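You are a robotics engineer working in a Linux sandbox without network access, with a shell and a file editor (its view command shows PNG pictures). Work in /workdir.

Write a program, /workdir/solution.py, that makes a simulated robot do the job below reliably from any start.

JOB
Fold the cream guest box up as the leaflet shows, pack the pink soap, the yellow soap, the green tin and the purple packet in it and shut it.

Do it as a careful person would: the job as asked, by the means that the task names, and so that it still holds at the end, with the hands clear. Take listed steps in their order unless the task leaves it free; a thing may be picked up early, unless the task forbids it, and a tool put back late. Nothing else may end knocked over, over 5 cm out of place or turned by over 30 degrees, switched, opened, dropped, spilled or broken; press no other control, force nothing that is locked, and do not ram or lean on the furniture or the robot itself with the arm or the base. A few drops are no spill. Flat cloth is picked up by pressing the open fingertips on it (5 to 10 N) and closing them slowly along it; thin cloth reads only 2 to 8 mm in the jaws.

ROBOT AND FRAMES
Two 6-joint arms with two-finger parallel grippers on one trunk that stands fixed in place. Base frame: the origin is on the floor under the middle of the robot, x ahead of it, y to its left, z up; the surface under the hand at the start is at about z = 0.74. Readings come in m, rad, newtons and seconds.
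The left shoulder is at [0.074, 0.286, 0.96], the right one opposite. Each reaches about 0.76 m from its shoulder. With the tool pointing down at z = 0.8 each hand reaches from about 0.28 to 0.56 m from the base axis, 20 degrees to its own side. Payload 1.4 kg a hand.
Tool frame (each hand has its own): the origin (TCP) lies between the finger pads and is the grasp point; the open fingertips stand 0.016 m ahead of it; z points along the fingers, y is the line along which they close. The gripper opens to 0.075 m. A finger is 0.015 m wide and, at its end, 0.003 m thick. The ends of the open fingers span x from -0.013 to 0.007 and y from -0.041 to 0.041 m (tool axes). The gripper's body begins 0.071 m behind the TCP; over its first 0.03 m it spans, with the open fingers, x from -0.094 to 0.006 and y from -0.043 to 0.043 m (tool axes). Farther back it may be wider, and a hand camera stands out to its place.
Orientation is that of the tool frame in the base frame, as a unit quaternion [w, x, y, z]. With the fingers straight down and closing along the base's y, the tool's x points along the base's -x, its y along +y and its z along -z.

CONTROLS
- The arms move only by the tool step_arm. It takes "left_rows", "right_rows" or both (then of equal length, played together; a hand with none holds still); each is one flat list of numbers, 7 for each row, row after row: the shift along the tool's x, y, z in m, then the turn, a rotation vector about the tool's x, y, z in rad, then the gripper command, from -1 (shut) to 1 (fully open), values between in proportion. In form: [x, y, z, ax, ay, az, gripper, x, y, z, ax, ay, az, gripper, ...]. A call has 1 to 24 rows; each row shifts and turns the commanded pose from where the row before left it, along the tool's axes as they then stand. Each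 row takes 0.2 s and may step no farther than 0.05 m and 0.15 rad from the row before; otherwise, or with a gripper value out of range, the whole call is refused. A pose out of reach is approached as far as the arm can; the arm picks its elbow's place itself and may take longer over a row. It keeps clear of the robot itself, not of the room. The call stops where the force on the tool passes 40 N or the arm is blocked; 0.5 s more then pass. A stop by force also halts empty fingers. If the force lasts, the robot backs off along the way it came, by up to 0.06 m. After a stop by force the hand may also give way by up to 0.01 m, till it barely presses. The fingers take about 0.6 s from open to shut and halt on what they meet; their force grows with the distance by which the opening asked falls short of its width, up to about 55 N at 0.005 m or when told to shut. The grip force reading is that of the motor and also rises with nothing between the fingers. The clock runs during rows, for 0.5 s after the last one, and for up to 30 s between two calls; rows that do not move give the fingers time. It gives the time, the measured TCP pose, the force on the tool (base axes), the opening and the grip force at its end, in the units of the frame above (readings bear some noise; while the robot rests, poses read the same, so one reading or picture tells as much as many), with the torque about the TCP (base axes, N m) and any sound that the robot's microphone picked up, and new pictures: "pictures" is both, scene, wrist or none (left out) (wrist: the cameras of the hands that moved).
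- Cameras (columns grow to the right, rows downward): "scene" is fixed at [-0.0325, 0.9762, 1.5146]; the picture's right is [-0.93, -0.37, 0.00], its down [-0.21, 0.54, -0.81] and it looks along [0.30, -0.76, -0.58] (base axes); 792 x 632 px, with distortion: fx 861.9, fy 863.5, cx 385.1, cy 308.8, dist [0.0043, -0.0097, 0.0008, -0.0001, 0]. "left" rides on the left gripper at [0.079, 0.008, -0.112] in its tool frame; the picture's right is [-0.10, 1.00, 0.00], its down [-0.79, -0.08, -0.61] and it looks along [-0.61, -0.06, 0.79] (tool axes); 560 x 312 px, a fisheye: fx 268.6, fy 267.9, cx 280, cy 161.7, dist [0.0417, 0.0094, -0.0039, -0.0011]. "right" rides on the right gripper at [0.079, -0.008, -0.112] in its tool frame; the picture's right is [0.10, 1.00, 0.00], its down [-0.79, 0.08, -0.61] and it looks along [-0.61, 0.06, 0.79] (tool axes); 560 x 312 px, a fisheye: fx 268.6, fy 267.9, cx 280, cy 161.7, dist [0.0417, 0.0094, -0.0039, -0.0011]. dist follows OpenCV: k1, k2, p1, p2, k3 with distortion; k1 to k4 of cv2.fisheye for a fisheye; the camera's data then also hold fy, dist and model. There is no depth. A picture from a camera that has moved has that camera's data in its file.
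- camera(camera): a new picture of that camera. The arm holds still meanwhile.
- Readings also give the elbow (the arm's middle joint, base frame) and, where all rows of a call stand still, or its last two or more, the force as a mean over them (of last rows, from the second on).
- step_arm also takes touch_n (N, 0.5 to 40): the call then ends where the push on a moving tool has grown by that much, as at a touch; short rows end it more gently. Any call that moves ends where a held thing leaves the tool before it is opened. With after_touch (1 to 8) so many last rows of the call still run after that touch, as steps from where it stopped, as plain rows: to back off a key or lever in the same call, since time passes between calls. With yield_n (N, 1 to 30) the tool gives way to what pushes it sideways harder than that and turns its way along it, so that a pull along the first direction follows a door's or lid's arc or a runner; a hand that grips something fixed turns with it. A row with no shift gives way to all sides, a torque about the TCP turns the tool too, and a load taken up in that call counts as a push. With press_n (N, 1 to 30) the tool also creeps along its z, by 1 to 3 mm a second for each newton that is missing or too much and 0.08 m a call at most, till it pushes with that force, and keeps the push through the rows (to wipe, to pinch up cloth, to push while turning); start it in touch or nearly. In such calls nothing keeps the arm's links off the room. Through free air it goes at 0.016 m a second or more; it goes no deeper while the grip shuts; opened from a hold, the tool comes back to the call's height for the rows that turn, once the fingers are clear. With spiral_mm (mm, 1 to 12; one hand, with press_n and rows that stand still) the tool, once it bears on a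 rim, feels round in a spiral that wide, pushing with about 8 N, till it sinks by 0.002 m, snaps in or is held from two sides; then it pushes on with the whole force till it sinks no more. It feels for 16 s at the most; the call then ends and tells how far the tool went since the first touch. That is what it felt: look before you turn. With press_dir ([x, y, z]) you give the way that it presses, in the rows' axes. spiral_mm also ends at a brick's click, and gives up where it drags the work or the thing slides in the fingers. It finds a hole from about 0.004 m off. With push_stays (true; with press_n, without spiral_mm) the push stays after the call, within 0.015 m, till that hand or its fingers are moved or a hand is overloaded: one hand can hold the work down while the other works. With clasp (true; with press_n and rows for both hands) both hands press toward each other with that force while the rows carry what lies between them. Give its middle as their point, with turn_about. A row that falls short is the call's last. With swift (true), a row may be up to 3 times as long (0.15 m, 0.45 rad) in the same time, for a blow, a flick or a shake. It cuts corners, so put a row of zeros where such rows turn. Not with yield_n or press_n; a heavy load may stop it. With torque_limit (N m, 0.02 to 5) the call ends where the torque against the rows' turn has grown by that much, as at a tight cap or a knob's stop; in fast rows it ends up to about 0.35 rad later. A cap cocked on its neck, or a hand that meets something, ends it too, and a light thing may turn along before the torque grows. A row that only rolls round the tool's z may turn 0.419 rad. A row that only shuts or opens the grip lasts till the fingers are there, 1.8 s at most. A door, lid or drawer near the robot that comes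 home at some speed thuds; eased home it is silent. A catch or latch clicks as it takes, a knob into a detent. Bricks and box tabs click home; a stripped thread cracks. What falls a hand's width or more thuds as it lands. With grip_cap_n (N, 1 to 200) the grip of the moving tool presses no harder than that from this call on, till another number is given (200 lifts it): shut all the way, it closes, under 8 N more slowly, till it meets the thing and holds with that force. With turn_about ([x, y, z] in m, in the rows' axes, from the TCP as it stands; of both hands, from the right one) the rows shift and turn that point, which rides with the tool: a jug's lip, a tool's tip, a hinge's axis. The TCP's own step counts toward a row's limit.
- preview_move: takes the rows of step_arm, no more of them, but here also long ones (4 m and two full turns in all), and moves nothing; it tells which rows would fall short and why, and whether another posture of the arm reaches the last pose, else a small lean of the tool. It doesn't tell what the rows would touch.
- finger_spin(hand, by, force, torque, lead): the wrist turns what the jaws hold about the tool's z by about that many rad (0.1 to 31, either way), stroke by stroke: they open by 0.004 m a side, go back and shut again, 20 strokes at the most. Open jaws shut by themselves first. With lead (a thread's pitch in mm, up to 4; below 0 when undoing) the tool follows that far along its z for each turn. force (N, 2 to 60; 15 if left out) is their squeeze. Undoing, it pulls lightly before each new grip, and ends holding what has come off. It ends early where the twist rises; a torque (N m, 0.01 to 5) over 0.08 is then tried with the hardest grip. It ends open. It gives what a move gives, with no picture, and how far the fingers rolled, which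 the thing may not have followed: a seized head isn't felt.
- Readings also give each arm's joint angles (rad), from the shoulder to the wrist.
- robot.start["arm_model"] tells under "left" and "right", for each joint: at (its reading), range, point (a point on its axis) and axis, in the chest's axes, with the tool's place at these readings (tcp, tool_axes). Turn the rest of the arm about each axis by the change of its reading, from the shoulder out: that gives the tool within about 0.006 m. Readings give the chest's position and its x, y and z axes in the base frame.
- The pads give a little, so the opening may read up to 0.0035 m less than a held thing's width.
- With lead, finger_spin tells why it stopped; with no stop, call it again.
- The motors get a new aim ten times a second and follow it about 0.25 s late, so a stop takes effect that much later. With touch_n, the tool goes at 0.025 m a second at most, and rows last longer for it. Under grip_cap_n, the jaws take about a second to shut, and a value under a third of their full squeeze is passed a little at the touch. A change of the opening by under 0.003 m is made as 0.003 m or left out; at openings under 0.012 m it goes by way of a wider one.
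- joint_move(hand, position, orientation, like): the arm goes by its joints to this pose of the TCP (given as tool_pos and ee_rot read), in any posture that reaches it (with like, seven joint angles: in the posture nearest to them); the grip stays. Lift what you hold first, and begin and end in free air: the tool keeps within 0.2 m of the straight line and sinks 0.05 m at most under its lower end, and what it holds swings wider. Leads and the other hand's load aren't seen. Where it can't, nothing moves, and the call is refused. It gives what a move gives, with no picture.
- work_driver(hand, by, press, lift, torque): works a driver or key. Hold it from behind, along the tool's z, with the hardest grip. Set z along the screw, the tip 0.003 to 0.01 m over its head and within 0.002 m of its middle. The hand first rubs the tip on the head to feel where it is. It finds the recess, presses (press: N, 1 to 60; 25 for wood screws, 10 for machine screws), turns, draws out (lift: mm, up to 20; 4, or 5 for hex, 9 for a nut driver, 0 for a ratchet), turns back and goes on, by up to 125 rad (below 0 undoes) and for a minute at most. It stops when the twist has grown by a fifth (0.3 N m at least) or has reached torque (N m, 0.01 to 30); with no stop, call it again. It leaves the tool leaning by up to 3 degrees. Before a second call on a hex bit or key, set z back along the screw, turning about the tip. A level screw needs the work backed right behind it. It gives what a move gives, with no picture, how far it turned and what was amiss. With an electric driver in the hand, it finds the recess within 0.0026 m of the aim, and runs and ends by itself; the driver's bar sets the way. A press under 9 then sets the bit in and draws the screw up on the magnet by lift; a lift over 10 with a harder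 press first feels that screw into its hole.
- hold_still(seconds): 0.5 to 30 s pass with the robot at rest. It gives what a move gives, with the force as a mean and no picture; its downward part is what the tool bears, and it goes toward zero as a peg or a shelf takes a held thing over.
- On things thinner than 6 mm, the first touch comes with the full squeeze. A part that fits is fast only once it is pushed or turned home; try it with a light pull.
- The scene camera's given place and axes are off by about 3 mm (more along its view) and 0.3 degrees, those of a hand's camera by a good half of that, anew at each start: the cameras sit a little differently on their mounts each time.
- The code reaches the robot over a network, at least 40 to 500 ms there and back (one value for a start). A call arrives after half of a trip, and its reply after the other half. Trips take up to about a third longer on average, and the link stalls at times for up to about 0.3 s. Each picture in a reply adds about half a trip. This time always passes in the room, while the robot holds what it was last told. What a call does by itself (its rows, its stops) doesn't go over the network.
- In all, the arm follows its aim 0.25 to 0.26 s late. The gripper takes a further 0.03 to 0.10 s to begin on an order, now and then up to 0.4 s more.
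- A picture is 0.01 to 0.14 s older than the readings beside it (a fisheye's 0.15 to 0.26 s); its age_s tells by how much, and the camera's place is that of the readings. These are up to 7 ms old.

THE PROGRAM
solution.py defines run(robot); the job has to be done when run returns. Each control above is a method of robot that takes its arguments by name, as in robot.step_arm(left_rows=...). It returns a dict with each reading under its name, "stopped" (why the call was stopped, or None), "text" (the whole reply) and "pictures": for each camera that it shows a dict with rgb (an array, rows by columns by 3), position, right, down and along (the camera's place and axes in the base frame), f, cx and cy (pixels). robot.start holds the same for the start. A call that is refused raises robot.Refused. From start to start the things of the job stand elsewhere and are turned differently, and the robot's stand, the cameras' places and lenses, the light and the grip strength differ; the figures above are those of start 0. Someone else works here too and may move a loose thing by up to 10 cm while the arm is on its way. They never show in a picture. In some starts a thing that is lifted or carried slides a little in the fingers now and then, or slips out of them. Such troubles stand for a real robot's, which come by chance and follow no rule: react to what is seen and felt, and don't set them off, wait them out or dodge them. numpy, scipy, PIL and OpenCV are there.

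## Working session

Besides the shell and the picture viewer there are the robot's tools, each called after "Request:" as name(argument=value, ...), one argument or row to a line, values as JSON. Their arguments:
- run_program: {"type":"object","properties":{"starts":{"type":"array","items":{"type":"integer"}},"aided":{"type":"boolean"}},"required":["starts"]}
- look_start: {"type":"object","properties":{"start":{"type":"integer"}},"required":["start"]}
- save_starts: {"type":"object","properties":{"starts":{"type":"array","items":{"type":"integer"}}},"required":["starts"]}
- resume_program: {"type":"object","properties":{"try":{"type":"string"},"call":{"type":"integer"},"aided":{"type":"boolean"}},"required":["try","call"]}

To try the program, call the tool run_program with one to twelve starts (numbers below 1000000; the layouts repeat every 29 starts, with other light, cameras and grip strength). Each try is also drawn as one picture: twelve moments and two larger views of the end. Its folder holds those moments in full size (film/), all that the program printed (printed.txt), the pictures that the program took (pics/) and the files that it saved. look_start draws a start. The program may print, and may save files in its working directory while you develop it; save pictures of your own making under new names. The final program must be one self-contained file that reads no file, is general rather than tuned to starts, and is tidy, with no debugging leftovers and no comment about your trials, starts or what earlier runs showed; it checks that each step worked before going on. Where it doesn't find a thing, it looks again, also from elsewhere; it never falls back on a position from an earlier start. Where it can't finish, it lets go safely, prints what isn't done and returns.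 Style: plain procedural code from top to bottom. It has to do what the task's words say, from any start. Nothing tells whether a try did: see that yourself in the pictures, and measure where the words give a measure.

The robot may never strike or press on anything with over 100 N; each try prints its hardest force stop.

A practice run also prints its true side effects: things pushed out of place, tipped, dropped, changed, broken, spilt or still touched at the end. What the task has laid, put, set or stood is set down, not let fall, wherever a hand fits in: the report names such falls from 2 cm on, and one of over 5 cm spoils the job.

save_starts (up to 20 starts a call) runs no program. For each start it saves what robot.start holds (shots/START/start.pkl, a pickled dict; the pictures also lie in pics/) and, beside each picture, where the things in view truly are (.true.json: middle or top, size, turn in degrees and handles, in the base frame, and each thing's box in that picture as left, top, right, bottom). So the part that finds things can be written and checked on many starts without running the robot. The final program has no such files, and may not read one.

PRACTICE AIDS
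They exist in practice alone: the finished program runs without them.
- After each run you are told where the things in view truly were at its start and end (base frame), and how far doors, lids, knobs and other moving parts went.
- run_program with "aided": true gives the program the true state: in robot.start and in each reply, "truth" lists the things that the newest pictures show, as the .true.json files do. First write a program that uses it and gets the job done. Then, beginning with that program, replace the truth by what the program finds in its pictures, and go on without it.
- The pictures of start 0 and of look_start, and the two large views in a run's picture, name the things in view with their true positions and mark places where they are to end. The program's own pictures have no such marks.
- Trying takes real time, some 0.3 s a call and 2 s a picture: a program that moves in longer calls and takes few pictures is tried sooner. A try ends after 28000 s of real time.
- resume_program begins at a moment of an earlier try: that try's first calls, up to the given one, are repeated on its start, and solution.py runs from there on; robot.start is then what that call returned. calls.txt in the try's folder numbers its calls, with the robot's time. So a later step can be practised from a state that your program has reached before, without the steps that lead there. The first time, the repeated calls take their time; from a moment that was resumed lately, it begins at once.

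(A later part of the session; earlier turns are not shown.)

```bash
cd /workdir && cat src/30_see.py src/40_box.py src/50_cal.py
```

```text
# ---------------------------------------------------------------------------------- pictures

DIRECTIONS = 12     # edge directions that are told apart


def camera_of(picture):
    return dict(p=1e3 * np.array(picture['position']) - TABLE,
                R=Rotation.from_matrix(np.array([picture[k] for k in ('right', 'down', 'along')]).T).as_matrix(),
                focal=np.array([picture['f'], picture['fy']]), centre=np.array([picture['cx'], picture['cy']]),
                dist=picture['dist'], fisheye=picture['model'] == 'fisheye', rgb=picture['rgb'])


def project(view, points):
    x, y, z = np.moveaxis((points - view['p']) @ view['R'], -1, 0)
    k = view['dist']
    if view['fisheye']:
        radius = np.hypot(x, y) + 1e-9
        angle = np.minimum(np.arctan2(radius, z), 1.6)
        a2 = angle * angle
        scale = angle * (1 + a2 * (k[0] + a2 * (k[1] + a2 * (k[2] + a2 * k[3])))) / radius
        u, v = x * scale, y * scale
    else:
        x, y = np.clip([x, y] / np.maximum(z, 1), -1.5, 1.5)
        r2 = x * x + y * y
        scale = 1 + r2 * (k[0] + r2 * (k[1] + r2 * k[4]))
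        u = x * scale + 2 * k[2] * x * y + k[3] * (r2 + 2 * x * x)
        v = y * scale + 2 * k[3] * x * y + k[2] * (r2 + 2 * y * y)
    return np.stack([u, v], -1) * view['focal'] + view['centre']


def turned(view, vector):
    return dict(view, R=view['R'] @ rotation(vector))


def hand_camera(hand, q, errors):
    """Where a hand's camera truly is, given the arm's errors; the last six are those of the mount."""
    p, R = forward(corrected_chain(arms[hand].nominal, errors), q)[:2]
    offset, axes = arms[hand].mount
    return dict(p=p + R @ (offset + errors[11:14]), R=R @ axes @ rotation(errors[14:17]))


def robot_mask(view, camera):
    """True where the robot itself is in the picture."""
    parts = [np.array([[x, y, z, 8] for x in (-80, 160) for y in (y0, y0 + 215) for z in (60, 120)])
             for y0 in (-430, -215, 0, 215)]
    for hand, arm in arms.items():
        q = link_angles(hand, *read_pose(hand))
        own = arm_parts(arm.chain, q, read_gap(hand))
        if hand == camera:
            parts += [part * [1, 1, 1, 1.6] + [0, 0, 0, 1] for part in own[:3]]
        else:
            joints = forward(arm.chain, q)[2]
            own += [np.vstack([own[3][0], own[6], own[7][-1]]), np.vstack([own[7][0], own[8]]),
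                    row_of_balls(joints[1], joints[2], 45, 4)]
            parts += [part + [0, 0, 0, 8] for part in own]
    mask = np.zeros(view['rgb'].shape[:2], np.uint8)
    around = unit(np.array(list(np.ndindex(3, 3, 3))) - 1.0)
    for part in parts:
        points = (part[:, None, :3] + part[:, None, 3:] * around).reshape(-1, 3)
        points = points[unit(points - view['p']) @ view['R'][:, 2] > 0.1]
        if len(points):
            cv2.fillConvexPoly(mask, cv2.convexHull(project(view, points).round().astype(np.int32)), 1)
    mask[:4] = mask[-4:] = mask[:, :4] = mask[:, -4:] = 1
    return mask > 0


def edge_maps(rgb):
    """How clearly (0 to 1) a sharp edge runs through each pixel, for each direction of its normal."""
    picture = rgb.astype(np.float32)
    rows, columns = np.mgrid[-4:5, -4:5]
    maps = []
    for angle in np.arange(DIRECTIONS) * 180 / DIRECTIONS:
        c, s = cos_sin(angle)
        across, along = columns * c + rows * s, rows * c - columns * s
        kernel = across * np.exp(-across ** 2 / 1.3 - along ** 2 / 10)
        step = cv2.filter2D(picture, -1, 2 * kernel / abs(kernel).sum())
        step = np.sqrt(cv2.transform(step * step, np.full((1, 3), 1 / 3)))
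        maps.append(np.maximum(step - cv2.GaussianBlur(step, (0, 0), 2.5), 0))
    maps = np.array(maps)
    strongest = maps.max(0)
    floor = 2 + 3 * np.percentile(strongest, 40)
    return maps / (cv2.GaussianBlur(cv2.dilate(strongest, np.ones((5, 5))), (0, 0), 1.5) + floor).astype(np.float32)


def take_view(camera):
    """A new picture, with the camera's true pose, the picture's edges and what the robot hides."""
    view = camera_of(job.robot.camera(camera=camera)['pictures'][camera])
    if camera in arms:
        offset, axes = arms[camera].mount
        R = view['R'] @ axes.T
        view['q'] = link_angles(camera, view['p'] - R @ offset, R)
        view.update(hand_camera(camera, view['q'], arms[camera].errors))
    else:
        view.update(room.scene_camera)
    return dict(view, hidden=robot_mask(view, camera), edges=edge_maps(view['rgb']))


def pixel_index(view, pixels):
    height, width = view['hidden'].shape
    return (np.clip(pixels[..., 1] + 0.5, 0, height - 1).astype(int),
            np.clip(pixels[..., 0] + 0.5, 0, width - 1).astype(int))


def edge_pixels(view, points, tangents):
    """Where points on edges show, their normals, the edge map that holds them and how much they count."""
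    pixels = project(view, points)
    along = project(view, points + tangents) - pixels
    length = np.hypot(along[..., 0], along[..., 1]) + 1e-9
    normals = along[..., ::-1] * [1, -1] / length[..., None]
    layer = np.round(np.arctan2(normals[..., 1], normals[..., 0]) / np.pi * DIRECTIONS).astype(int) % DIRECTIONS
    return pixels, normals, layer, np.minimum(length, 1) * ~view['hidden'][pixel_index(view, pixels)]


def widened(view, width):
    """The view with a reward for edges up to width pixels away, and a penalty where there is none."""
    disc = cv2.getStructuringElement(cv2.MORPH_ELLIPSE, (2 * (width // 2) + 1,) * 2)
    near = np.array([cv2.GaussianBlur(cv2.dilate(e * e, disc), (0, 0), 0.5 * width) for e in view['edges']])
    clutter = cv2.blur(near.mean(0), (8 * width + 1,) * 2)
    return dict(view, reward=near - clutter - 0.08)


def edge_reward(view, points, tangents):
    pixels, _, layer, share = edge_pixels(view, points, tangents)
    return (view['reward'][(layer, *pixel_index(view, pixels))] * share).sum(-1)


def nearest_edges(view, points, tangents, reach):
    """For each point the edge found across it: its pixel, its normal and how clear it is."""
    pixels, normals, layer, share = edge_pixels(view, points, tangents)
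    steps = np.arange(-reach - 1.5, reach + 1.6, 0.5)
    line = pixels[:, None] + steps[:, None] * normals[:, None]
    where = [np.broadcast_to(layer[:, None], line.shape[:2]), line[..., 1], line[..., 0]]
    profile = map_coordinates(view['edges'], where, order=1) ** 2
    peak = (profile * np.exp(-(steps / reach) ** 2) * (abs(steps) <= reach)).argmax(1)
    weight = profile ** 2 * (abs(steps - steps[peak, None]) <= 1.5) + 1e-12
    offset = weight @ steps / weight.sum(1)
    return pixels + offset[:, None] * normals, normals, profile[np.arange(len(peak)), peak] * share


def robust_fit(misfit, weights, x, expected, spread, tolerance):
    """One linearised fit of x that plays down misfits beyond tolerance and keeps x near what is expected."""
    start = misfit(x)
    J = np.stack([(misfit(x + 1e-3 * step) - start) * 1e3 for step in np.diag(spread)], 1)
    change = np.zeros(len(x))
    for _ in range(8):
        weighted = J.T * weights / (1 + ((start + J @ change) / tolerance) ** 2)
        change = np.linalg.solve(weighted @ J + np.eye(len(x)), (expected - x) / spread - weighted @ start)
    return x + change * spread


# ---------------------------------------------------------------------------------- the blank

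CARD = 2.7
HALF = CARD / 2
SIDE = {-1: 'left', 1: 'right'}


def panel_table():
    """Each panel's parent and its outline on the flat blank, which begins and ends on its hinge."""
    def both_halves(corners):
        return corners + [(-x, y) for x, y in corners[::-1]]

    panels = {'front wall': ('base', both_halves([(88, -66.5), (88, -105.6)])),
              'wall top': ('front wall', both_halves([(84.5, -105.6), (84.5, -112.4)])),
              'inner wall': ('wall top', both_halves([(84.5, -112.4), (81, -151), (65.5, -151), (64, -154),
                                                      (32, -154), (30.5, -151)])),
              'back wall': ('base', both_halves([(88, 66.5), (88, 105.6)])),
              'lid': ('back wall', both_halves([(82.1, 105.6), (82.1, 228.7)])),
              'lid flap': ('lid', both_halves([(76.8, 228.7), (66.5, 259)]))}
    for sign, side in SIDE.items():
        for name, parent, corners in (
                ('side', 'base', [(86.5, -64.5), (126, -64.5), (126, 64.5), (86.5, 64.5)]),
                ('front ear', side + ' side', [(89.5, -63), (89.5, -115), (114, -115), (124, -96), (124, -63)]),
                ('back ear', side + ' side', [(89.5, 63), (89.5, 109), (114.5, 109), (124, 90), (124, 63)]),
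                ('lid wing', 'lid', [(82.1, 111.6), (94, 116), (102, 124), (113.3, 144), (113.3, 210.5),
                                     (82.1, 222.5)])):
            panels[f'{side} {name}'] = parent, [(sign * x, y) for x, y in corners]
    table = {}
    for name, (parent, corners) in panels.items():
        outline = np.array([(x, y, HALF) for x, y in corners])
        if np.cross(outline[-1] - outline[0], outline.mean(0) - outline[0])[2] > 0:
            outline = outline[::-1]
        axis = unit(outline[0] - outline[-1])
        table[name] = dict(parent=parent, outline=outline, axis=axis, outward=np.cross([0, 0, 1], axis))
    return table


PANELS = panel_table()
NUMBER = {name: number for number, name in enumerate(['base', *PANELS])}
BASE = np.array([(-86.5, -66.5, HALF), (86.5, -66.5, HALF), (86.5, 66.5, HALF), (-86.5, 66.5, HALF)])
OUTLINES = [BASE] + [panel['outline'] for panel in PANELS.values()]
CHART_ORIGIN = np.array([140, 170])


def chart_of_panels():
    """Which panel (-1: none) lies at each mm of the flat blank."""
    chart = np.full((440, 280), -1, np.int32)
    for number, outline in enumerate(OUTLINES):
        cv2.fillPoly(chart, [(outline[:, :2] + CHART_ORIGIN).round().astype(np.int32)], number)
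    return chart


CHART = chart_of_panels()


def panel_at(points):
    x, y = np.moveaxis(np.clip(points[..., :2] + CHART_ORIGIN + 0.5, 0, [279, 439]).astype(int), -1, 0)
    return CHART[y, x]


def edge_samples():
    """Points along all cut edges and hinges of the flat blank."""
    rows = []
    for name, panel in PANELS.items():
        outline = panel['outline']
        children = [NUMBER[child] for child in PANELS if PANELS[child]['parent'] == name]
        for i, end in enumerate(outline):
            length, tangent = np.linalg.norm(end - outline[i - 1]), unit(end - outline[i - 1])
            outward = np.cross(tangent, [0, 0, 1])
            for s in np.linspace(4, length - 4, int(length / 4 - 0.5) * (length > 9)):
                point = end - s * tangent
                neighbour = panel_at(point + 3.5 * outward)
                if neighbour not in children:
                    rows.append((point, tangent, outward, NUMBER[name], NUMBER[panel['parent']], i == 0, neighbour))
    names = 'point', 'tangent', 'outward', 'panel', 'parent', 'hinge', 'neighbour'
    return SimpleNamespace(**{name: np.array(column) for name, column in zip(names, zip(*rows))})


SAMPLES = edge_samples()
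RIM = SAMPLES.neighbour < 0


def panel_frames(pose, folds):
    """The rotation and shift that take each panel from the flat blank to its place on the table."""
    turns, shifts = [rot_z(pose[2])], [np.array([pose[0], pose[1], 0])]
    for name, panel in PANELS.items():
        parent, pivot = NUMBER[panel['parent']], panel['outline'][0]
        turns.append(turns[parent] @ rotation(panel['axis'] * np.radians(folds[name])))
        shifts.append(shifts[parent] + (turns[parent] - turns[-1]) @ pivot)
    return np.array(turns), np.array(shifts)


def box_edges(view, pose, folds):
    """Points on the lines that the box shows from a camera, their tangents, and which of them face it.

    A cut edge shows the line of its nearer face and, where the cut is in sight, that of the farther
    one as well. A hinge shows as a line where it forms the outline.
    """
    turns, shifts = panel_frames(pose, folds)
    own = turns[SAMPLES.panel]
    points, tangents, outward = (np.einsum('nij,nj->ni', own, v)
                                 for v in (SAMPLES.point, SAMPLES.tangent, SAMPLES.outward))
    points += shifts[SAMPLES.panel]
    sight = unit(view['p'] - points)
    nearer = own[:, :, 2] * np.sign((own[:, :, 2] * sight).sum(1, keepdims=True))
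    sideways = unit(np.cross(tangents, sight))
    sideways *= np.sign((sideways * outward).sum(1, keepdims=True))
    in_outline = (np.einsum('nij,nj->ni', turns[SAMPLES.parent], SAMPLES.outward) * sideways).sum(1) < 0
    in_slit = ~RIM & ((turns[SAMPLES.neighbour][:, :, 2] * own[:, :, 2]).sum(1) > 0.997)
    first = points + HALF * np.where(SAMPLES.hinge[:, None], sideways, nearer)
    facing = np.r_[np.where(SAMPLES.hinge, in_outline, ~in_slit),
                   ~SAMPLES.hinge & ~in_slit & ((outward * sight).sum(1) > 0.1)]
    return np.vstack([first, points - HALF * nearer]), np.vstack([tangents, tangents]), facing


def behind_card(view, pose, folds, points):
    """Which of the points of box_edges other panels hide."""
    turns, shifts = panel_frames(pose, folds)
    local = (points - shifts[:, None]) @ turns
    sight = unit(view['p'] - points) @ turns
    distance = (HALF - local[..., 2]) / (sight[..., 2] + 1e-9)
    numbers = np.arange(len(turns))[:, None]
    hit = (panel_at(local + distance[..., None] * sight) == numbers) & (distance > 0)
    return (hit & (numbers != np.tile(SAMPLES.panel, 2))).any(0)


def hangs_on(name, others):
    return name in others or name in PANELS and hangs_on(PANELS[name]['parent'], others)


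def edges_in_sight(view, pose, folds, without=()):
    points, tangents, facing = box_edges(view, pose, folds)
    wanted = np.array([not hangs_on(name, without) for name in NUMBER])[np.tile(SAMPLES.panel, 2)]
    chosen = np.flatnonzero(wanted & facing & ~behind_card(view, pose, folds, points))
    return points[chosen], tangents[chosen], chosen


# ---------------------------------------------------------------------------------- seeing the box

def search_pose(views, pose, folds, without, reach, step, yaw_reach):
    """The pose on a grid round pose at which the box's edges meet those of the pictures best."""
    views = [widened(view, max(2, round(step * (1.5 if view['fisheye'] else 1)))) for view in views]
    offsets = np.arange(-reach, reach + 0.1, step)
    shifts = np.array([(x, y, 0) for x in offsets for y in offsets])
    stride = 2 + step // 3
    best, best_reward = pose, -np.inf
    for yaw in np.arange(-yaw_reach, yaw_reach + 0.1, step / 2):
        reward = -(np.linalg.norm(shifts, axis=1) / reach + abs(yaw) / yaw_reach)
        for view in views:
            points, tangents, _ = edges_in_sight(view, pose + [0, 0, yaw], folds, without)
            reward += stride * edge_reward(view, points[::stride] + shifts[:, None], tangents[::stride])
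        if reward.max() > best_reward:
            best, best_reward = pose + shifts[reward.argmax()] + [0, 0, yaw], reward.max()
    return best


def search_fold(views, pose, folds, name, span, without):
    angles = np.arange(span[0], span[1] + 0.1, 1.0 if name in ('back wall', 'lid') else 2.0)
    rewards = [sum(edge_reward(view, *edges_in_sight(view, pose, {**folds, name: angle}, without)[:2])
                   for view in views) - 0.01 * abs(angle - folds[name]) for angle in angles]
    return angles[np.argmax(rewards)]


def refine_box(views, pose, folds, spreads, reaches, without=()):
    """Fit the pose and the folds named in spreads; also tell how many edge points are in sight and found."""
    def unpack(x):
        slips = x[3 + len(spreads):].reshape(-1, 2)
        return (x[:3], {**folds, **dict(zip(spreads, x[3:]))},
                [turned(view, [*slip, 0]) for view, slip in zip(views, slips)])

    def misfit(x):
        x_pose, x_folds, x_views = unpack(x)
        return np.concatenate([((project(view, box_edges(view, x_pose, x_folds)[0][chosen]) - pixels) * normals).sum(1)
                               for view, (chosen, pixels, normals) in zip(x_views, matches)])

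    x = expected = np.r_[pose, [folds[name] for name in spreads], np.zeros(2 * len(views))]
    spread = np.r_[10, 10, 5, list(spreads.values()), np.repeat([5e-4, 2e-3, 5e-3][:len(views)], 2)]
    for reach in reaches:
        now_pose, now_folds, now_views = unpack(x)
        matches, clear, share = [], [], []
        for view in now_views:
            points, tangents, chosen = edges_in_sight(view, now_pose, now_folds, without)
            pixels, normals, clearness = nearest_edges(view, points, tangents, reach)
            matches.append((chosen, pixels, normals))
            clear = np.r_[clear, clearness]
            share = np.r_[share, edge_pixels(view, points, tangents)[3]]
        x = robust_fit(misfit, 2 * clear, x, expected, spread, 0.4 * reach)
    found = share @ ((abs(misfit(x)) < 1.3) & (clear > 0.12 * share))
    return (*unpack(x)[:2], share.sum(), found)


def fit_box(views, loose, reach, step, yaw_reach):
    """Find the box near where it was; loose gives the span of each fold that may have changed."""
    folds, waiting = dict(box.folds), list(loose)
    pose = search_pose(views, box.pose, folds, waiting, reach, step, yaw_reach)
    if step > 3:
        pose = search_pose(views, pose, folds, waiting, 12, 2, 5)
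    pose = refine_box(views, pose, folds, {}, (4, 2.5), waiting)[0]
    fine = [widened(view, 2) for view in views]
    while waiting:
        name = waiting.pop(0)
        folds[name] = search_fold(fine, pose, folds, name, loose[name], waiting)
    spreads = {name: 6 if name in loose else 3 for name in PANELS if name in loose or folds[name] != 0}
    return refine_box(views, pose, folds, spreads, (3, 2, 2))


def look(hand, loose):
    """Update the box's pose and folds from all cameras, trusting that of this hand most."""
    for height in (190, 250, None):
        views = [take_view(camera) for camera in (hand, 'scene', OTHER[hand])]
        pose, folds, in_sight, found = fit_box(views, loose, 24, 3, 12)
        if found < 0.6 * in_sight:
            wider = fit_box(views, loose, 160, 8, 60)
            pose, folds, in_sight, found = max((pose, folds, in_sight, found), wider, key=lambda fit: fit[3])
        if found > max(60, 0.45 * in_sight):
            box.pose, box.folds = pose, folds
            return
        if height:
            rise(hand, height)
    raise RuntimeError('the box cannot be made out')


def look_from(hand, p, R, loose):
    arms[hand].finger = 0
    rise(hand, min(p[2], 75))
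    travel(hand, p, R, 75)
    look(hand, loose)


# ---------------------------------------------------------------------------------- calibration

MIDDLE = np.array([0, 52.0, 0])     # of the flat blank
ASIDE = {'left': (290, 430, 180), 'right': (300, -260, 180)}
# Heading, lean, direction of the lean and distance from the blank.
CALIBRATION_POSES = {
    'left': [(0, 0, 0, 150), (-90, 20, 180, 120), (0, 30, 90, 110), (90, 20, 0, 120), (105, 0, 0, 80),
             (80, 25, 180, 90), (45, 25, -90, 100), (-45, 0, 0, 70), (-90, 25, 0, 90), (-110, 10, 90, 130)],
    'right': [(0, 25, -100, 140), (-30, 40, -110, 110), (80, 30, -90, 130), (130, 25, -130, 110), (150, 30, -100, 100),
              (90, 45, -120, 90), (60, 10, -120, 100), (15, 45, -85, 80), (0, 20, 180, 90), (-45, 25, -140, 120)]}


def travel_over(hand, p, R, gap=75):
    """Travel to a waypoint that is given in the robot's frame."""
    arms[hand].finger = 0
    rise(hand, min(p[2], 75))
    travel(hand, into_box(p, box.pose), rot_z(-box.pose[2]) @ R, gap)


def step_aside(hand):
    travel_over(hand, ASIDE[hand], attitude(0))


def match_blank(view):
    """Pair points on the flat blank's rim with pixels, though the camera's pose is some degrees off."""
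    points, tangents, _ = edges_in_sight(view, box.pose, box.folds)
    wide = widened(view, 5)
    shifts = np.array([(u, v) for u in range(-48, 49, 3) for v in range(-48, 49, 3)])
    best, best_reward = view, -np.inf
    for roll in np.radians(np.arange(-8, 9, 2)):
        pixels, _, layer, _ = edge_pixels(turned(view, [0, 0, roll]), points[::2], tangents[::2])
        index = pixel_index(view, pixels + shifts[:, None])
        reward = (wide['reward'][(layer, *index)] * ~view['hidden'][index]).sum(1)
        if reward.max() > best_reward:
            u, v = shifts[reward.argmax()] / view['focal']
            best, best_reward = turned(turned(view, [0, 0, roll]), [v, -u, 0]), reward.max()

    def moved(x):
        return dict(turned(best, x[3:]), p=best['p'] + x[:3])

    def misfit(x):
        return ((project(moved(x), points) - pixels) * normals).sum(1)

    x = np.zeros(6)
    for reach in (10, 8, 6, 4, 3, 2.5, 2, 2):
        pixels, normals, clear = nearest_edges(moved(x), points, tangents, reach)
        x = robust_fit(misfit, clear, x, np.zeros(6), np.array([15, 15, 15, 0.1, 0.1, 0.1]), 0.3 * reach)
    good = (abs(misfit(x)) < 1.3) & (clear > 0.1)
    if good.sum() < max(60, 0.55 * (edge_pixels(moved(x), points, tangents)[3] > 0).sum()):
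        return None
    camera = {key: value for key, value in moved(x).items() if key not in ('rgb', 'edges', 'hidden')}
    return dict(camera, points=points[good], pixels=pixels[good], normals=normals[good], clear=clear[good])


def fit_arm(hand, sightings):
    """Find the arm's errors from its sightings of the blank, and use them from now on."""
    def misfit(errors):
        return np.concatenate([((project({**s, **hand_camera(hand, s['q'], errors)}, s['points']) - s['pixels'])
                                * s['normals']).sum(1) for s in sightings])

    arm = arms[hand]
    spread = np.array([0.02, 0.015, 0.015, 0.06, 0.05, 0.05, 15, 15, 5, 0.02, 0.02] + [1.5] * 3 + [0.003] * 3)
    weights = 0.1 * np.concatenate([s['clear'] for s in sightings])
    for tolerance in (50, 3, 1):
        arm.errors = robust_fit(misfit, weights, arm.errors, np.zeros(17), spread, tolerance)
    arm.chain = corrected_chain(arm.nominal, arm.errors)
    return np.median(abs(misfit(arm.errors)))


def find_blank():
    """Search the whole table for the flat blank, with the scene camera or else with the left hand's."""
    for camera, hand_y in (('scene', None), ('scene', 430), ('left', 180), ('left', 60), ('left', 320)):
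        if hand_y:
            step_aside('right')
            travel_over('left', (340, hand_y, 240), attitude(0, 12, 180))
        view = take_view(camera)
        box.pose = np.array([450.0, 140, 0])
        box.pose = fit_box([view], {}, 220, 10, 180)[0]
        if match_blank(view):
            return
    raise RuntimeError('the flat box was not found')


def calibrate(count):
    """Show the blank to each hand from count poses, and so learn where the hands and cameras truly are."""
    for _ in range(3):
        x, y, _ = from_box(MIDDLE, box.pose)
        good = True
        for hand, spot in (('right', (min(x, 430), min(y - 100, 110), 0)), ('left', (min(x, 440), y, 0))):
            step_aside(OTHER[hand])
            sightings, misfit = [], np.inf
            for heading, lean, toward, distance in CALIBRATION_POSES[hand][:count]:
                R = attitude(heading, lean, toward)
                p = spot - distance * R[:, 2]
                if can_hold(hand, p, R, np.zeros(3)):
                    travel_over(hand, p, R)
                    sighting = match_blank(take_view(hand))
                    if sighting:
                        sightings.append(sighting)
                        misfit = fit_arm(hand, sightings)
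            good = good and len(sightings) >= count / 2 and misfit < 0.6
        before = box.pose
        if good:
            look('left', {})
        if good and np.linalg.norm(box.pose - before) < 3:
            sighting = match_blank(take_view('scene'))
            if sighting:
                room.scene_camera = dict(p=sighting['p'], R=sighting['R'])
            return
        for hand in HANDS:
            arms[hand].errors, arms[hand].chain = np.zeros(17), arms[hand].nominal
        find_blank()
    raise RuntimeError('the hands could not be calibrated on the flat box')
```

```bash
cd /workdir && cat src/60_flaps.py src/65_place.py
```

```text
# ---------------------------------------------------------------------------------- creasing flaps

# Folded card springs back by about two fifths, so a fold that has to stay upright is first bent far
# beyond. Each stage: fold, share of the free lean (inward below 0), opening, force, its dip.
SIDE_STAGES = [(122, -0.7, 10, 5.5, 42), (130, -0.2, 18, 6, 50), (135, 1, 24, 7, 58), (135, 1, 24, 7, 58),
               (140, 1, 24, 10, 70), (145, 1, 24, 14, 72)]
WING_STAGES = [(135, -0.7, 9, 7, 47), (145, -0.3, 15, 7, 57), (160, 0, 22, 6, 72)]
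ANY_FOLD = (-4, 116)


def flap_of(name, hinge, outward, heading, length):
    """A panel whose hinge lies on the table, and the heading with which the left hand works on it."""
    direction = np.r_[cos_sin(outward), 0]
    return SimpleNamespace(name=name, hinge=np.r_[hinge, 0], outward=outward, direction=direction, heading=heading,
                           length=length, outer_finger=np.sign(attitude(heading)[:, 1] @ direction))


def side_flap(sign, heading=-90):
    return flap_of(SIDE[sign] + ' side', (86.5 * sign, 0), 90 - 90 * sign, heading, 39.3)


def wing_flap(sign):
    return flap_of(SIDE[sign] + ' lid wing', (82.1 * sign, 178), 90 - 90 * sign, 90, 31.2)


FRONT_FLAP = flap_of('wall top', (-15, -105.6), -90, 0, 45.4)
LID_FLAP = flap_of('lid flap', (0, 228.7), 90, 0, 30.3)


def beside(flap, outward, height=CARD):
    return flap.hinge + outward * flap.direction + [0, 0, height]


def on_flap(flap, fold, radius, off=0):
    """A point of the folded flap, or off its outer face."""
    return beside(flap, *(radius * cos_sin(fold) + off * cos_sin(fold - 90) + [0, HALF]))


def leaning(flap, lean):
    return attitude(flap.heading, lean, flap.outward)


def free_lean(flap, p, wanted, pose):
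    """As much of the wanted lean, outward or (below 0) inward, as the left arm can make at p."""
    if can_hold('left', p, leaning(flap, wanted), pose):
        return wanted
    lean = 0
    for share in (1 / 2, 1 / 4, 1 / 8, 1 / 16):
        if can_hold('left', p, leaning(flap, lean + share * wanted), pose):
            lean += share * wanted
    return lean


def look_at_flap(flap, span=ANY_FOLD):
    look_from('left', beside(flap, 15, 80), leaning(flap, 0), {flap.name: span})


def pin(hand, p, R, force):
    """Hold the box down with the shut fingers."""
    arms[hand].finger = 0
    rise(hand, 70)
    travel(hand, np.add(p, [0, 0, 65]), R, 0)
    move(hand, to(np.add(p, [0, 0, 10])), speed=25)
    move(hand, to(p), to(push=(0, 0, -3)), to(push=(0, 0, -force)), speed=5)


def unpin(hand):
    """Shut fingertips that have dug into the card may cling to it, so they open before they rise."""
    if arms[hand].push.any():
        move(hand, to(gap=14, push=(0, 0, -3)), WAIT, WAIT, WAIT)
        rise(hand, aimed_tip(hand)[0][2] + 67)


def pinch_up(flap):
    """Lift a flat flap a little: press one fingertip behind its hinge, squeeze its edge with the other, roll."""
    def level(gap, roll=0):
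        return leaning(flap, np.degrees(2.3 / gap) + roll)

    def pressing(force):
        return -1.2 * flap.direction - [0, 0, force]

    arms['left'].finger = -flap.outer_finger
    gap, spot = flap.length + 4.5, beside(flap, -4.5)
    roll = free_lean(flap, spot, -34, box.pose)
    travel('left', beside(flap, -9.5, 62), level(gap + 10), gap + 10)
    move('left', to(beside(flap, -9.5, 11)), speed=25)
    move('left', to(beside(flap, -9.5)), to(push=(0, 0, -4)), WAIT, to(beside(flap, -6.5), level(gap + 4), gap + 4),
         to(spot, level(gap), gap, pressing(4)), WAIT, WAIT, to(push=pressing(26)), WAIT, speed=4)
    move('left', to(gap=gap - 4), WAIT, WAIT)
    move('left', to(R=level(gap, roll - 3), push=pressing(24)), turn=4)
    move('left', to(R=level(gap, roll + 17)))
    move('left', to(gap=gap + 8), WAIT, to(push=NO_PUSH), to(beside(flap, -4.5, 30)))


def scoop(hand, flap, fold, lean, R, gap):
    """Slip the outer finger under a flap's raised edge and grip its faces; tell how far from the hinge."""
    def under(clear, height):
        return beside(flap, edge[0] + (height - edge[1]) * np.tan(np.radians(lean)) + clear, height)

    arms[hand].finger = flap.outer_finger
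    edge = flap.length * cos_sin(fold) + HALF * cos_sin(fold - 90) + [0, HALF]
    bite = max(4, (edge[1] - 2) / cos_sin(lean)[0])
    travel(hand, under(7, edge[1] + 30), R, gap)
    move(hand, to(under(7, 10)), speed=20)
    move(hand, to(under(7, 5)), to(under(-2, 2)), WAIT, speed=5)
    closing = []
    for opening in (15, 8, 0):
        lifted = max(fold, np.degrees(np.arctan2(bite, opening)) - lean)
        tip = flap.length * cos_sin(lifted) - bite * cos_sin(90 - lean) + [0, HALF]
        closing.append(to(beside(flap, *tip), gap=opening))
    move(hand, *closing, WAIT, WAIT, WAIT)
    check_grip(hand, flap.name)
    return flap.length - bite


def check_grip(hand, name):
    if not 0.6 < read_gap(hand) < 9:
        raise InterruptedError(f'the {name} is not between the fingers')


def turn_up(flap):
    """Take a slightly raised flap by its faces and turn it past upright."""
    def held(fold, force=0):
        return to(on_flap(flap, fold, radius), leaning(flap, 90 - fold), 0, (0, 0, -force))

    arms['left'].finger = flap.outer_finger
    lean = free_lean(flap, beside(flap, flap.length + 14, 25), 36, box.pose)
    beyond = -free_lean(flap, beside(flap, -15, 25), -20, box.pose)
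    radius = scoop('left', flap, box.folds[flap.name], lean, leaning(flap, lean), 36 if lean < 20 else 26)
    move('left', *[held(fold, fold / 150) for fold in np.linspace(90 - lean, 90 + beyond, 9)[1:]], WAIT)
    move('left', held(90 + 0.6 * beyond), held(90 + 0.3 * beyond), held(90), to(beside(flap, 27, radius), gap=36),
         WAIT, to(beside(flap, 27, 58)))


def stand_up(flap):
    for _ in range(9):
        look_at_flap(flap)
        if box.folds[flap.name] > 40:
            return
        carefully('left', pinch_up if box.folds[flap.name] < 12 else turn_up, flap)
    raise RuntimeError(f'the {flap.name} did not come up')


def grip_upright(flap, radius):
    """Grip a standing flap from above, so that it ends upright."""
    arms['left'].finger = 0
    overhang = flap.length * cos_sin(box.folds[flap.name])[0]
    travel('left', beside(flap, overhang / 2 + 3, 62), leaning(flap, 0), abs(overhang) + 30)
    move('left', WAIT, to(beside(flap, overhang / 2 + 3, radius - 3)), to(on_flap(flap, 90, radius), gap=8), WAIT,
         to(gap=0), WAIT, WAIT, WAIT, speed=12)
    check_grip('left', flap.name)


def overbend(flap, roll, stages, seconds):
    """Roll a standing flap inward in the grip, press it on down with the outer finger and let the crease set."""
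    def stage(fold, share, gap, force, dip):
        along, down = force * cos_sin(dip)
        return to(on_flap(flap, fold, radius, HALF), leaning(flap, share * (inward if share < 0 else outward)), gap,
                  -along * flap.direction - [0, 0, down])

    grip_upright(flap, flap.length - 14)
    radius = min(flap.length - 7.5, measured_tip('left')[2] - HALF)
    arms['left'].finger = flap.outer_finger
    inward = -free_lean(flap, beside(flap, -15, 22), -roll, box.pose)
    outward = free_lean(flap, beside(flap, -25, 15), 16, box.pose)
    move('left', *[stage(90 + s * inward, -s, 0, 3, 35 + s * inward) for s in np.linspace(0, 1, 4)], WAIT)
    move('left', stage(90 + inward, -1, 0, 5.5, inward + 4), *[stage(*row) for row in stages], WAIT)
    job.reading = job.robot.hold_still(seconds=seconds)
    move('left', stage(135, stages[-1][1], 24, 4, 58), stage(115, 0, 24, 1.5, 40), stage(93, 0, 24, 0, 0),
         to(beside(flap, 11, radius)), to(beside(flap, 11, 60)))


def ease_back(flap):
    """Bend a flap that stays too far in a little outward again."""
    radius = flap.length - 12
    grip_upright(flap, radius)
    move('left', to(on_flap(flap, 76, radius), leaning(flap, free_lean(flap, beside(flap, 6, radius), 14, box.pose))),
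         WAIT, WAIT, to(on_flap(flap, 88, radius), leaning(flap, 0)), to(gap=24), WAIT, to(beside(flap, 0, 60)))


def set_upright(flap, span, roll, stages, seconds):
    """Crease a standing flap till it stays upright by itself."""
    for tries in range(4):
        look_at_flap(flap, (30, 120))
        fold = box.folds[flap.name]
        if span[0] - tries <= fold <= span[1] + tries:
            return
        if fold > span[1]:
            carefully('left', ease_back, flap)
        else:
            top, share, gap, force, dip = stages[-1]
            harder = (top + 3 * tries, share, gap, force * (1 + 0.12 * tries), dip)
            carefully('left', overbend, flap, roll, stages[:-1] + [harder], seconds)
    look_at_flap(flap, (30, 120))
    if not span[0] - 8 <= box.folds[flap.name] <= span[1] + 8:
        raise RuntimeError(f'the {flap.name} does not stay upright')


# ---------------------------------------------------------------------------------- placing the blank

CELL = 4
CELLS = np.stack(np.meshgrid(np.arange(100, 800, CELL), np.arange(-480, 600, CELL), [0], indexing='ij'), -1)[:, :, 0]
EASIEST_PLACE = np.array([370.0, 145, 0])   # where both arms reach all folds best
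RIM_POINTS = SAMPLES.point[RIM][::3]


def survey_table():
    """Map the table's near edge and the outlines of all that lies or stands round the blank."""
    busy, seen = np.zeros((2, *CELLS.shape[:2]), bool)
    for hand, y in (('left', 230), ('right', -110)):
        for x, lean in ((290, 8), (370, -32)):
            travel_over(hand, (x, y, 190), attitude(0, lean, 0), 0)
            view = take_view(hand)
            index = pixel_index(view, project(view, CELLS))
            hidden = cv2.dilate(view['hidden'].astype(np.uint8), np.ones((11, 11)))[index] > 0
            covered = ~hidden & (np.linalg.norm(CELLS - view['p'], axis=-1) < 620)
            busy |= covered & (cv2.dilate(view['edges'].max(0), np.ones((3, 3)))[index] > 0.5)
            seen |= covered
        step_aside(hand)
    card = cv2.dilate((panel_at(into_box(CELLS, box.pose)) >= 0).astype(np.uint8), np.ones((7, 7))) > 0
    _, labels, stats, _ = cv2.connectedComponentsWithStats((busy & ~card).astype(np.uint8))
    busy = (labels > 0) & (stats[labels, cv2.CC_STAT_AREA] > 25)
    x, y = CELLS[:, 0, 0], CELLS[0, :, 1]
    strip = (y > 0) & (y < 420)
    line = busy[:, strip].sum(1) > 0.6 * (seen & ~card)[:, strip].sum(1) + 3
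    room.near_edge = x[line & (x < box.pose[0] - 60)].max(initial=150)
    busy[x < room.near_edge + 14] = False
    room.clearance = CELL * cv2.distanceTransform((~busy).astype(np.uint8), cv2.DIST_L2, 5)
    room.far_side = x[busy[:, (y > 70) & (y < 420)].any(1) & (x > box.pose[0] + 100)].min(initial=800)


def crowding(pose, wanted):
    """By how much the flat blank at this pose is nearer to other things than wanted."""
    cells = (from_box(RIM_POINTS, pose) - CELLS[0, 0])[:, :2] / CELL
    short = np.maximum(wanted - map_coordinates(room.clearance, cells.T, order=1, mode='nearest'), 0)
    return short.max() + 5 * short.mean()


def poses_between(start, goal, count):
    """Poses on the way from start to goal; the blank's middle goes straight."""
    for s in np.linspace(0, 1, count):
        yaw = start[2] + s * wrapped(goal[2] - start[2])
        origin = (1 - s) * from_box(MIDDLE, start) + s * from_box(MIDDLE, goal) - rot_z(yaw) @ MIDDLE
        yield np.r_[origin[:2], yaw]


def choose_work_place():
    def cost(pose):
        overhang = max(0, room.near_edge + 88 - pose[0])
        return np.linalg.norm(pose - EASIEST_PLACE) + 5 * (overhang + crowding(pose, 28))

    room.work_place = min((EASIEST_PLACE + [x, y, 0] for x in range(-40, 46, 5) for y in range(0, 51, 5)), key=cost)


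def choose_first_side():
    """The side to raise first, and where the flat blank has to lie for that; it can only be shifted."""
    options = []
    for x in np.r_[box.pose[0], 330:541:15]:
        for y in np.r_[box.pose[1], 90:331:20]:
            pose = np.array([x, y, box.pose[2]])
            way = [*poses_between(box.pose, pose, 5), *poses_between(pose, room.work_place, 13)]
            shift = np.linalg.norm(pose - box.pose)
            cost = (3 * max(crowding(step, 14) for step in way[1:]) + crowding(pose, 28) + 6 * (shift > 0)
                    + 0.02 * shift + 0.03 * np.linalg.norm((pose - room.work_place)[:2]))
            for flap in (side_flap(sign, heading) for sign in SIDE for heading in (-90, 90)):
                overhang = room.near_edge + 10 - from_box(beside(flap, flap.length), pose)[0]
                options.append((cost + max(0, overhang) + 2 * (flap.heading > 0), pose, flap))
    best = np.inf, None, None
    for cost, pose, flap in sorted(options, key=lambda option: option[0]):
        if cost >= best[0]:
            break
        arms['left'].finger = -flap.outer_finger
        if can_hold('left', beside(flap, 15, 80), leaning(flap, 0), pose):
            cost += 4 * (38 + free_lean(flap, beside(flap, -4.5), -38, pose))
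            arms['left'].finger = flap.outer_finger
            cost += 20 - free_lean(flap, beside(flap, flap.length + 14, 25), 20, pose)
            best = min(best, (cost, pose, flap), key=lambda option: option[0])
    if best[1] is None:
        raise RuntimeError('neither side of the blank is within reach')
    return best[1:]


def drag_blank(goal):
    """Shift the flat blank under a fingertip, which holds on the card better than the table does."""
    spot = from_box(MIDDLE, box.pose)
    away = np.r_[(spot - arms['left'].chain['points'][0])[:2], 0]
    distance = np.linalg.norm(away)
    spot -= np.clip(distance - 480, 0, 60) * unit(away)
    bearing = np.degrees(np.arctan2(away[1], away[0])) - box.pose[2]
    p = into_box(spot, box.pose) + [0, 0, CARD]
    shift = np.r_[(goal - box.pose)[:2], 0] @ rot_z(box.pose[2])
    pin('left', p, attitude(bearing, np.clip((distance - 380) / 5, 0, 22), bearing + 180), 8)
    start = measured_tip('left')
    move('left', to(push=2.5 * unit(shift) - [0, 0, 8]), to(p + shift), WAIT, speed=12)
    catch_up('left', 5)
    box.pose = np.r_[from_box(measured_tip('left') - start, box.pose)[:2], box.pose[2]]
    move('left', to(p, push=(0, 0, -6)))
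    unpin('left')


def slide_by_side(sign, goal):
    """Carry the box toward a pose by one of its raised sides, as far as the wrist turns."""
    def reachable(heading):
        flap = side_flap(sign, heading)
        p, R = beside(flap, 0, 40), leaning(flap, 0)
        q = best_posture('left', p, R, 0, box.pose)[0]
        for count, pose in enumerate(way):
            q, margin = posture('left', p, R, 0, q, pose)
            if margin < 0.1:
                return count
        return len(way)

    def carried(pose, lift):
        return to(into_box(from_box(p, pose), box.pose) + [0, 0, lift], rot_z(pose[2] - box.pose[2]) @ R)

    arms['left'].finger = 0
    way = list(poses_between(box.pose, goal, 5 + int(abs(wrapped(goal[2] - box.pose[2])) / 10)))
    flap = side_flap(sign, max((-90, 90), key=reachable))
    way = way[:reachable(flap.heading)]
    if not way:
        raise InterruptedError('out of reach')
    grip_upright(flap, 27)
    p, R = aimed_tip('left')
    move('left', *[carried(pose, 7) for pose in way], WAIT, speed=20, turn=5)
    catch_up('left', 3)
    box.pose = way[-1]
    move('left', to(aimed_tip('left')[0] - [0, 0, 5]), WAIT, to(gap=56), WAIT, WAIT, WAIT, to(beside(flap, 6, 62)))


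def bring_to_work_place(near_enough):
    """Once a side stands, put the box (back) where both arms reach it."""
    for _ in range(4):
        error = box.pose - room.work_place
        if np.linalg.norm([error[0], error[1], 2.5 * wrapped(error[2])]) < near_enough:
            return
        step_aside('right')
        raised = [sign for sign in SIDE if box.folds[SIDE[sign] + ' side'] > 40]
        sign = min(raised, key=lambda sign: from_box(side_flap(sign).hinge, box.pose)[0])
        carefully('left', slide_by_side, sign, room.work_place)
        rise('left', 80)
        look('left', {SIDE[sign] + ' side': (30, 110)})
        near_enough += 4
    raise RuntimeError('the box could not be brought within reach of both arms')


def watch_box():
    """Put the right hand where it is out of the left one's way and its camera looks along the sides."""
    travel_over('right', room.work_place + [-20, -240, 110], attitude(85, 45, -95), 0)


def place_blank():
    """Find the blank, calibrate on it and shift it to where a side can be raised; return that side."""
    find_blank()
    calibrate(4)
    survey_table()
    choose_work_place()
    goal, flap = choose_first_side()
    for _ in range(3):
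        if np.linalg.norm((goal - box.pose)[:2]) < 16:
            break
        carefully('left', drag_blank, goal)
        rise('left', 130)
        look('left', {})
        goal, flap = choose_first_side()
    calibrate(10)
    return flap
```

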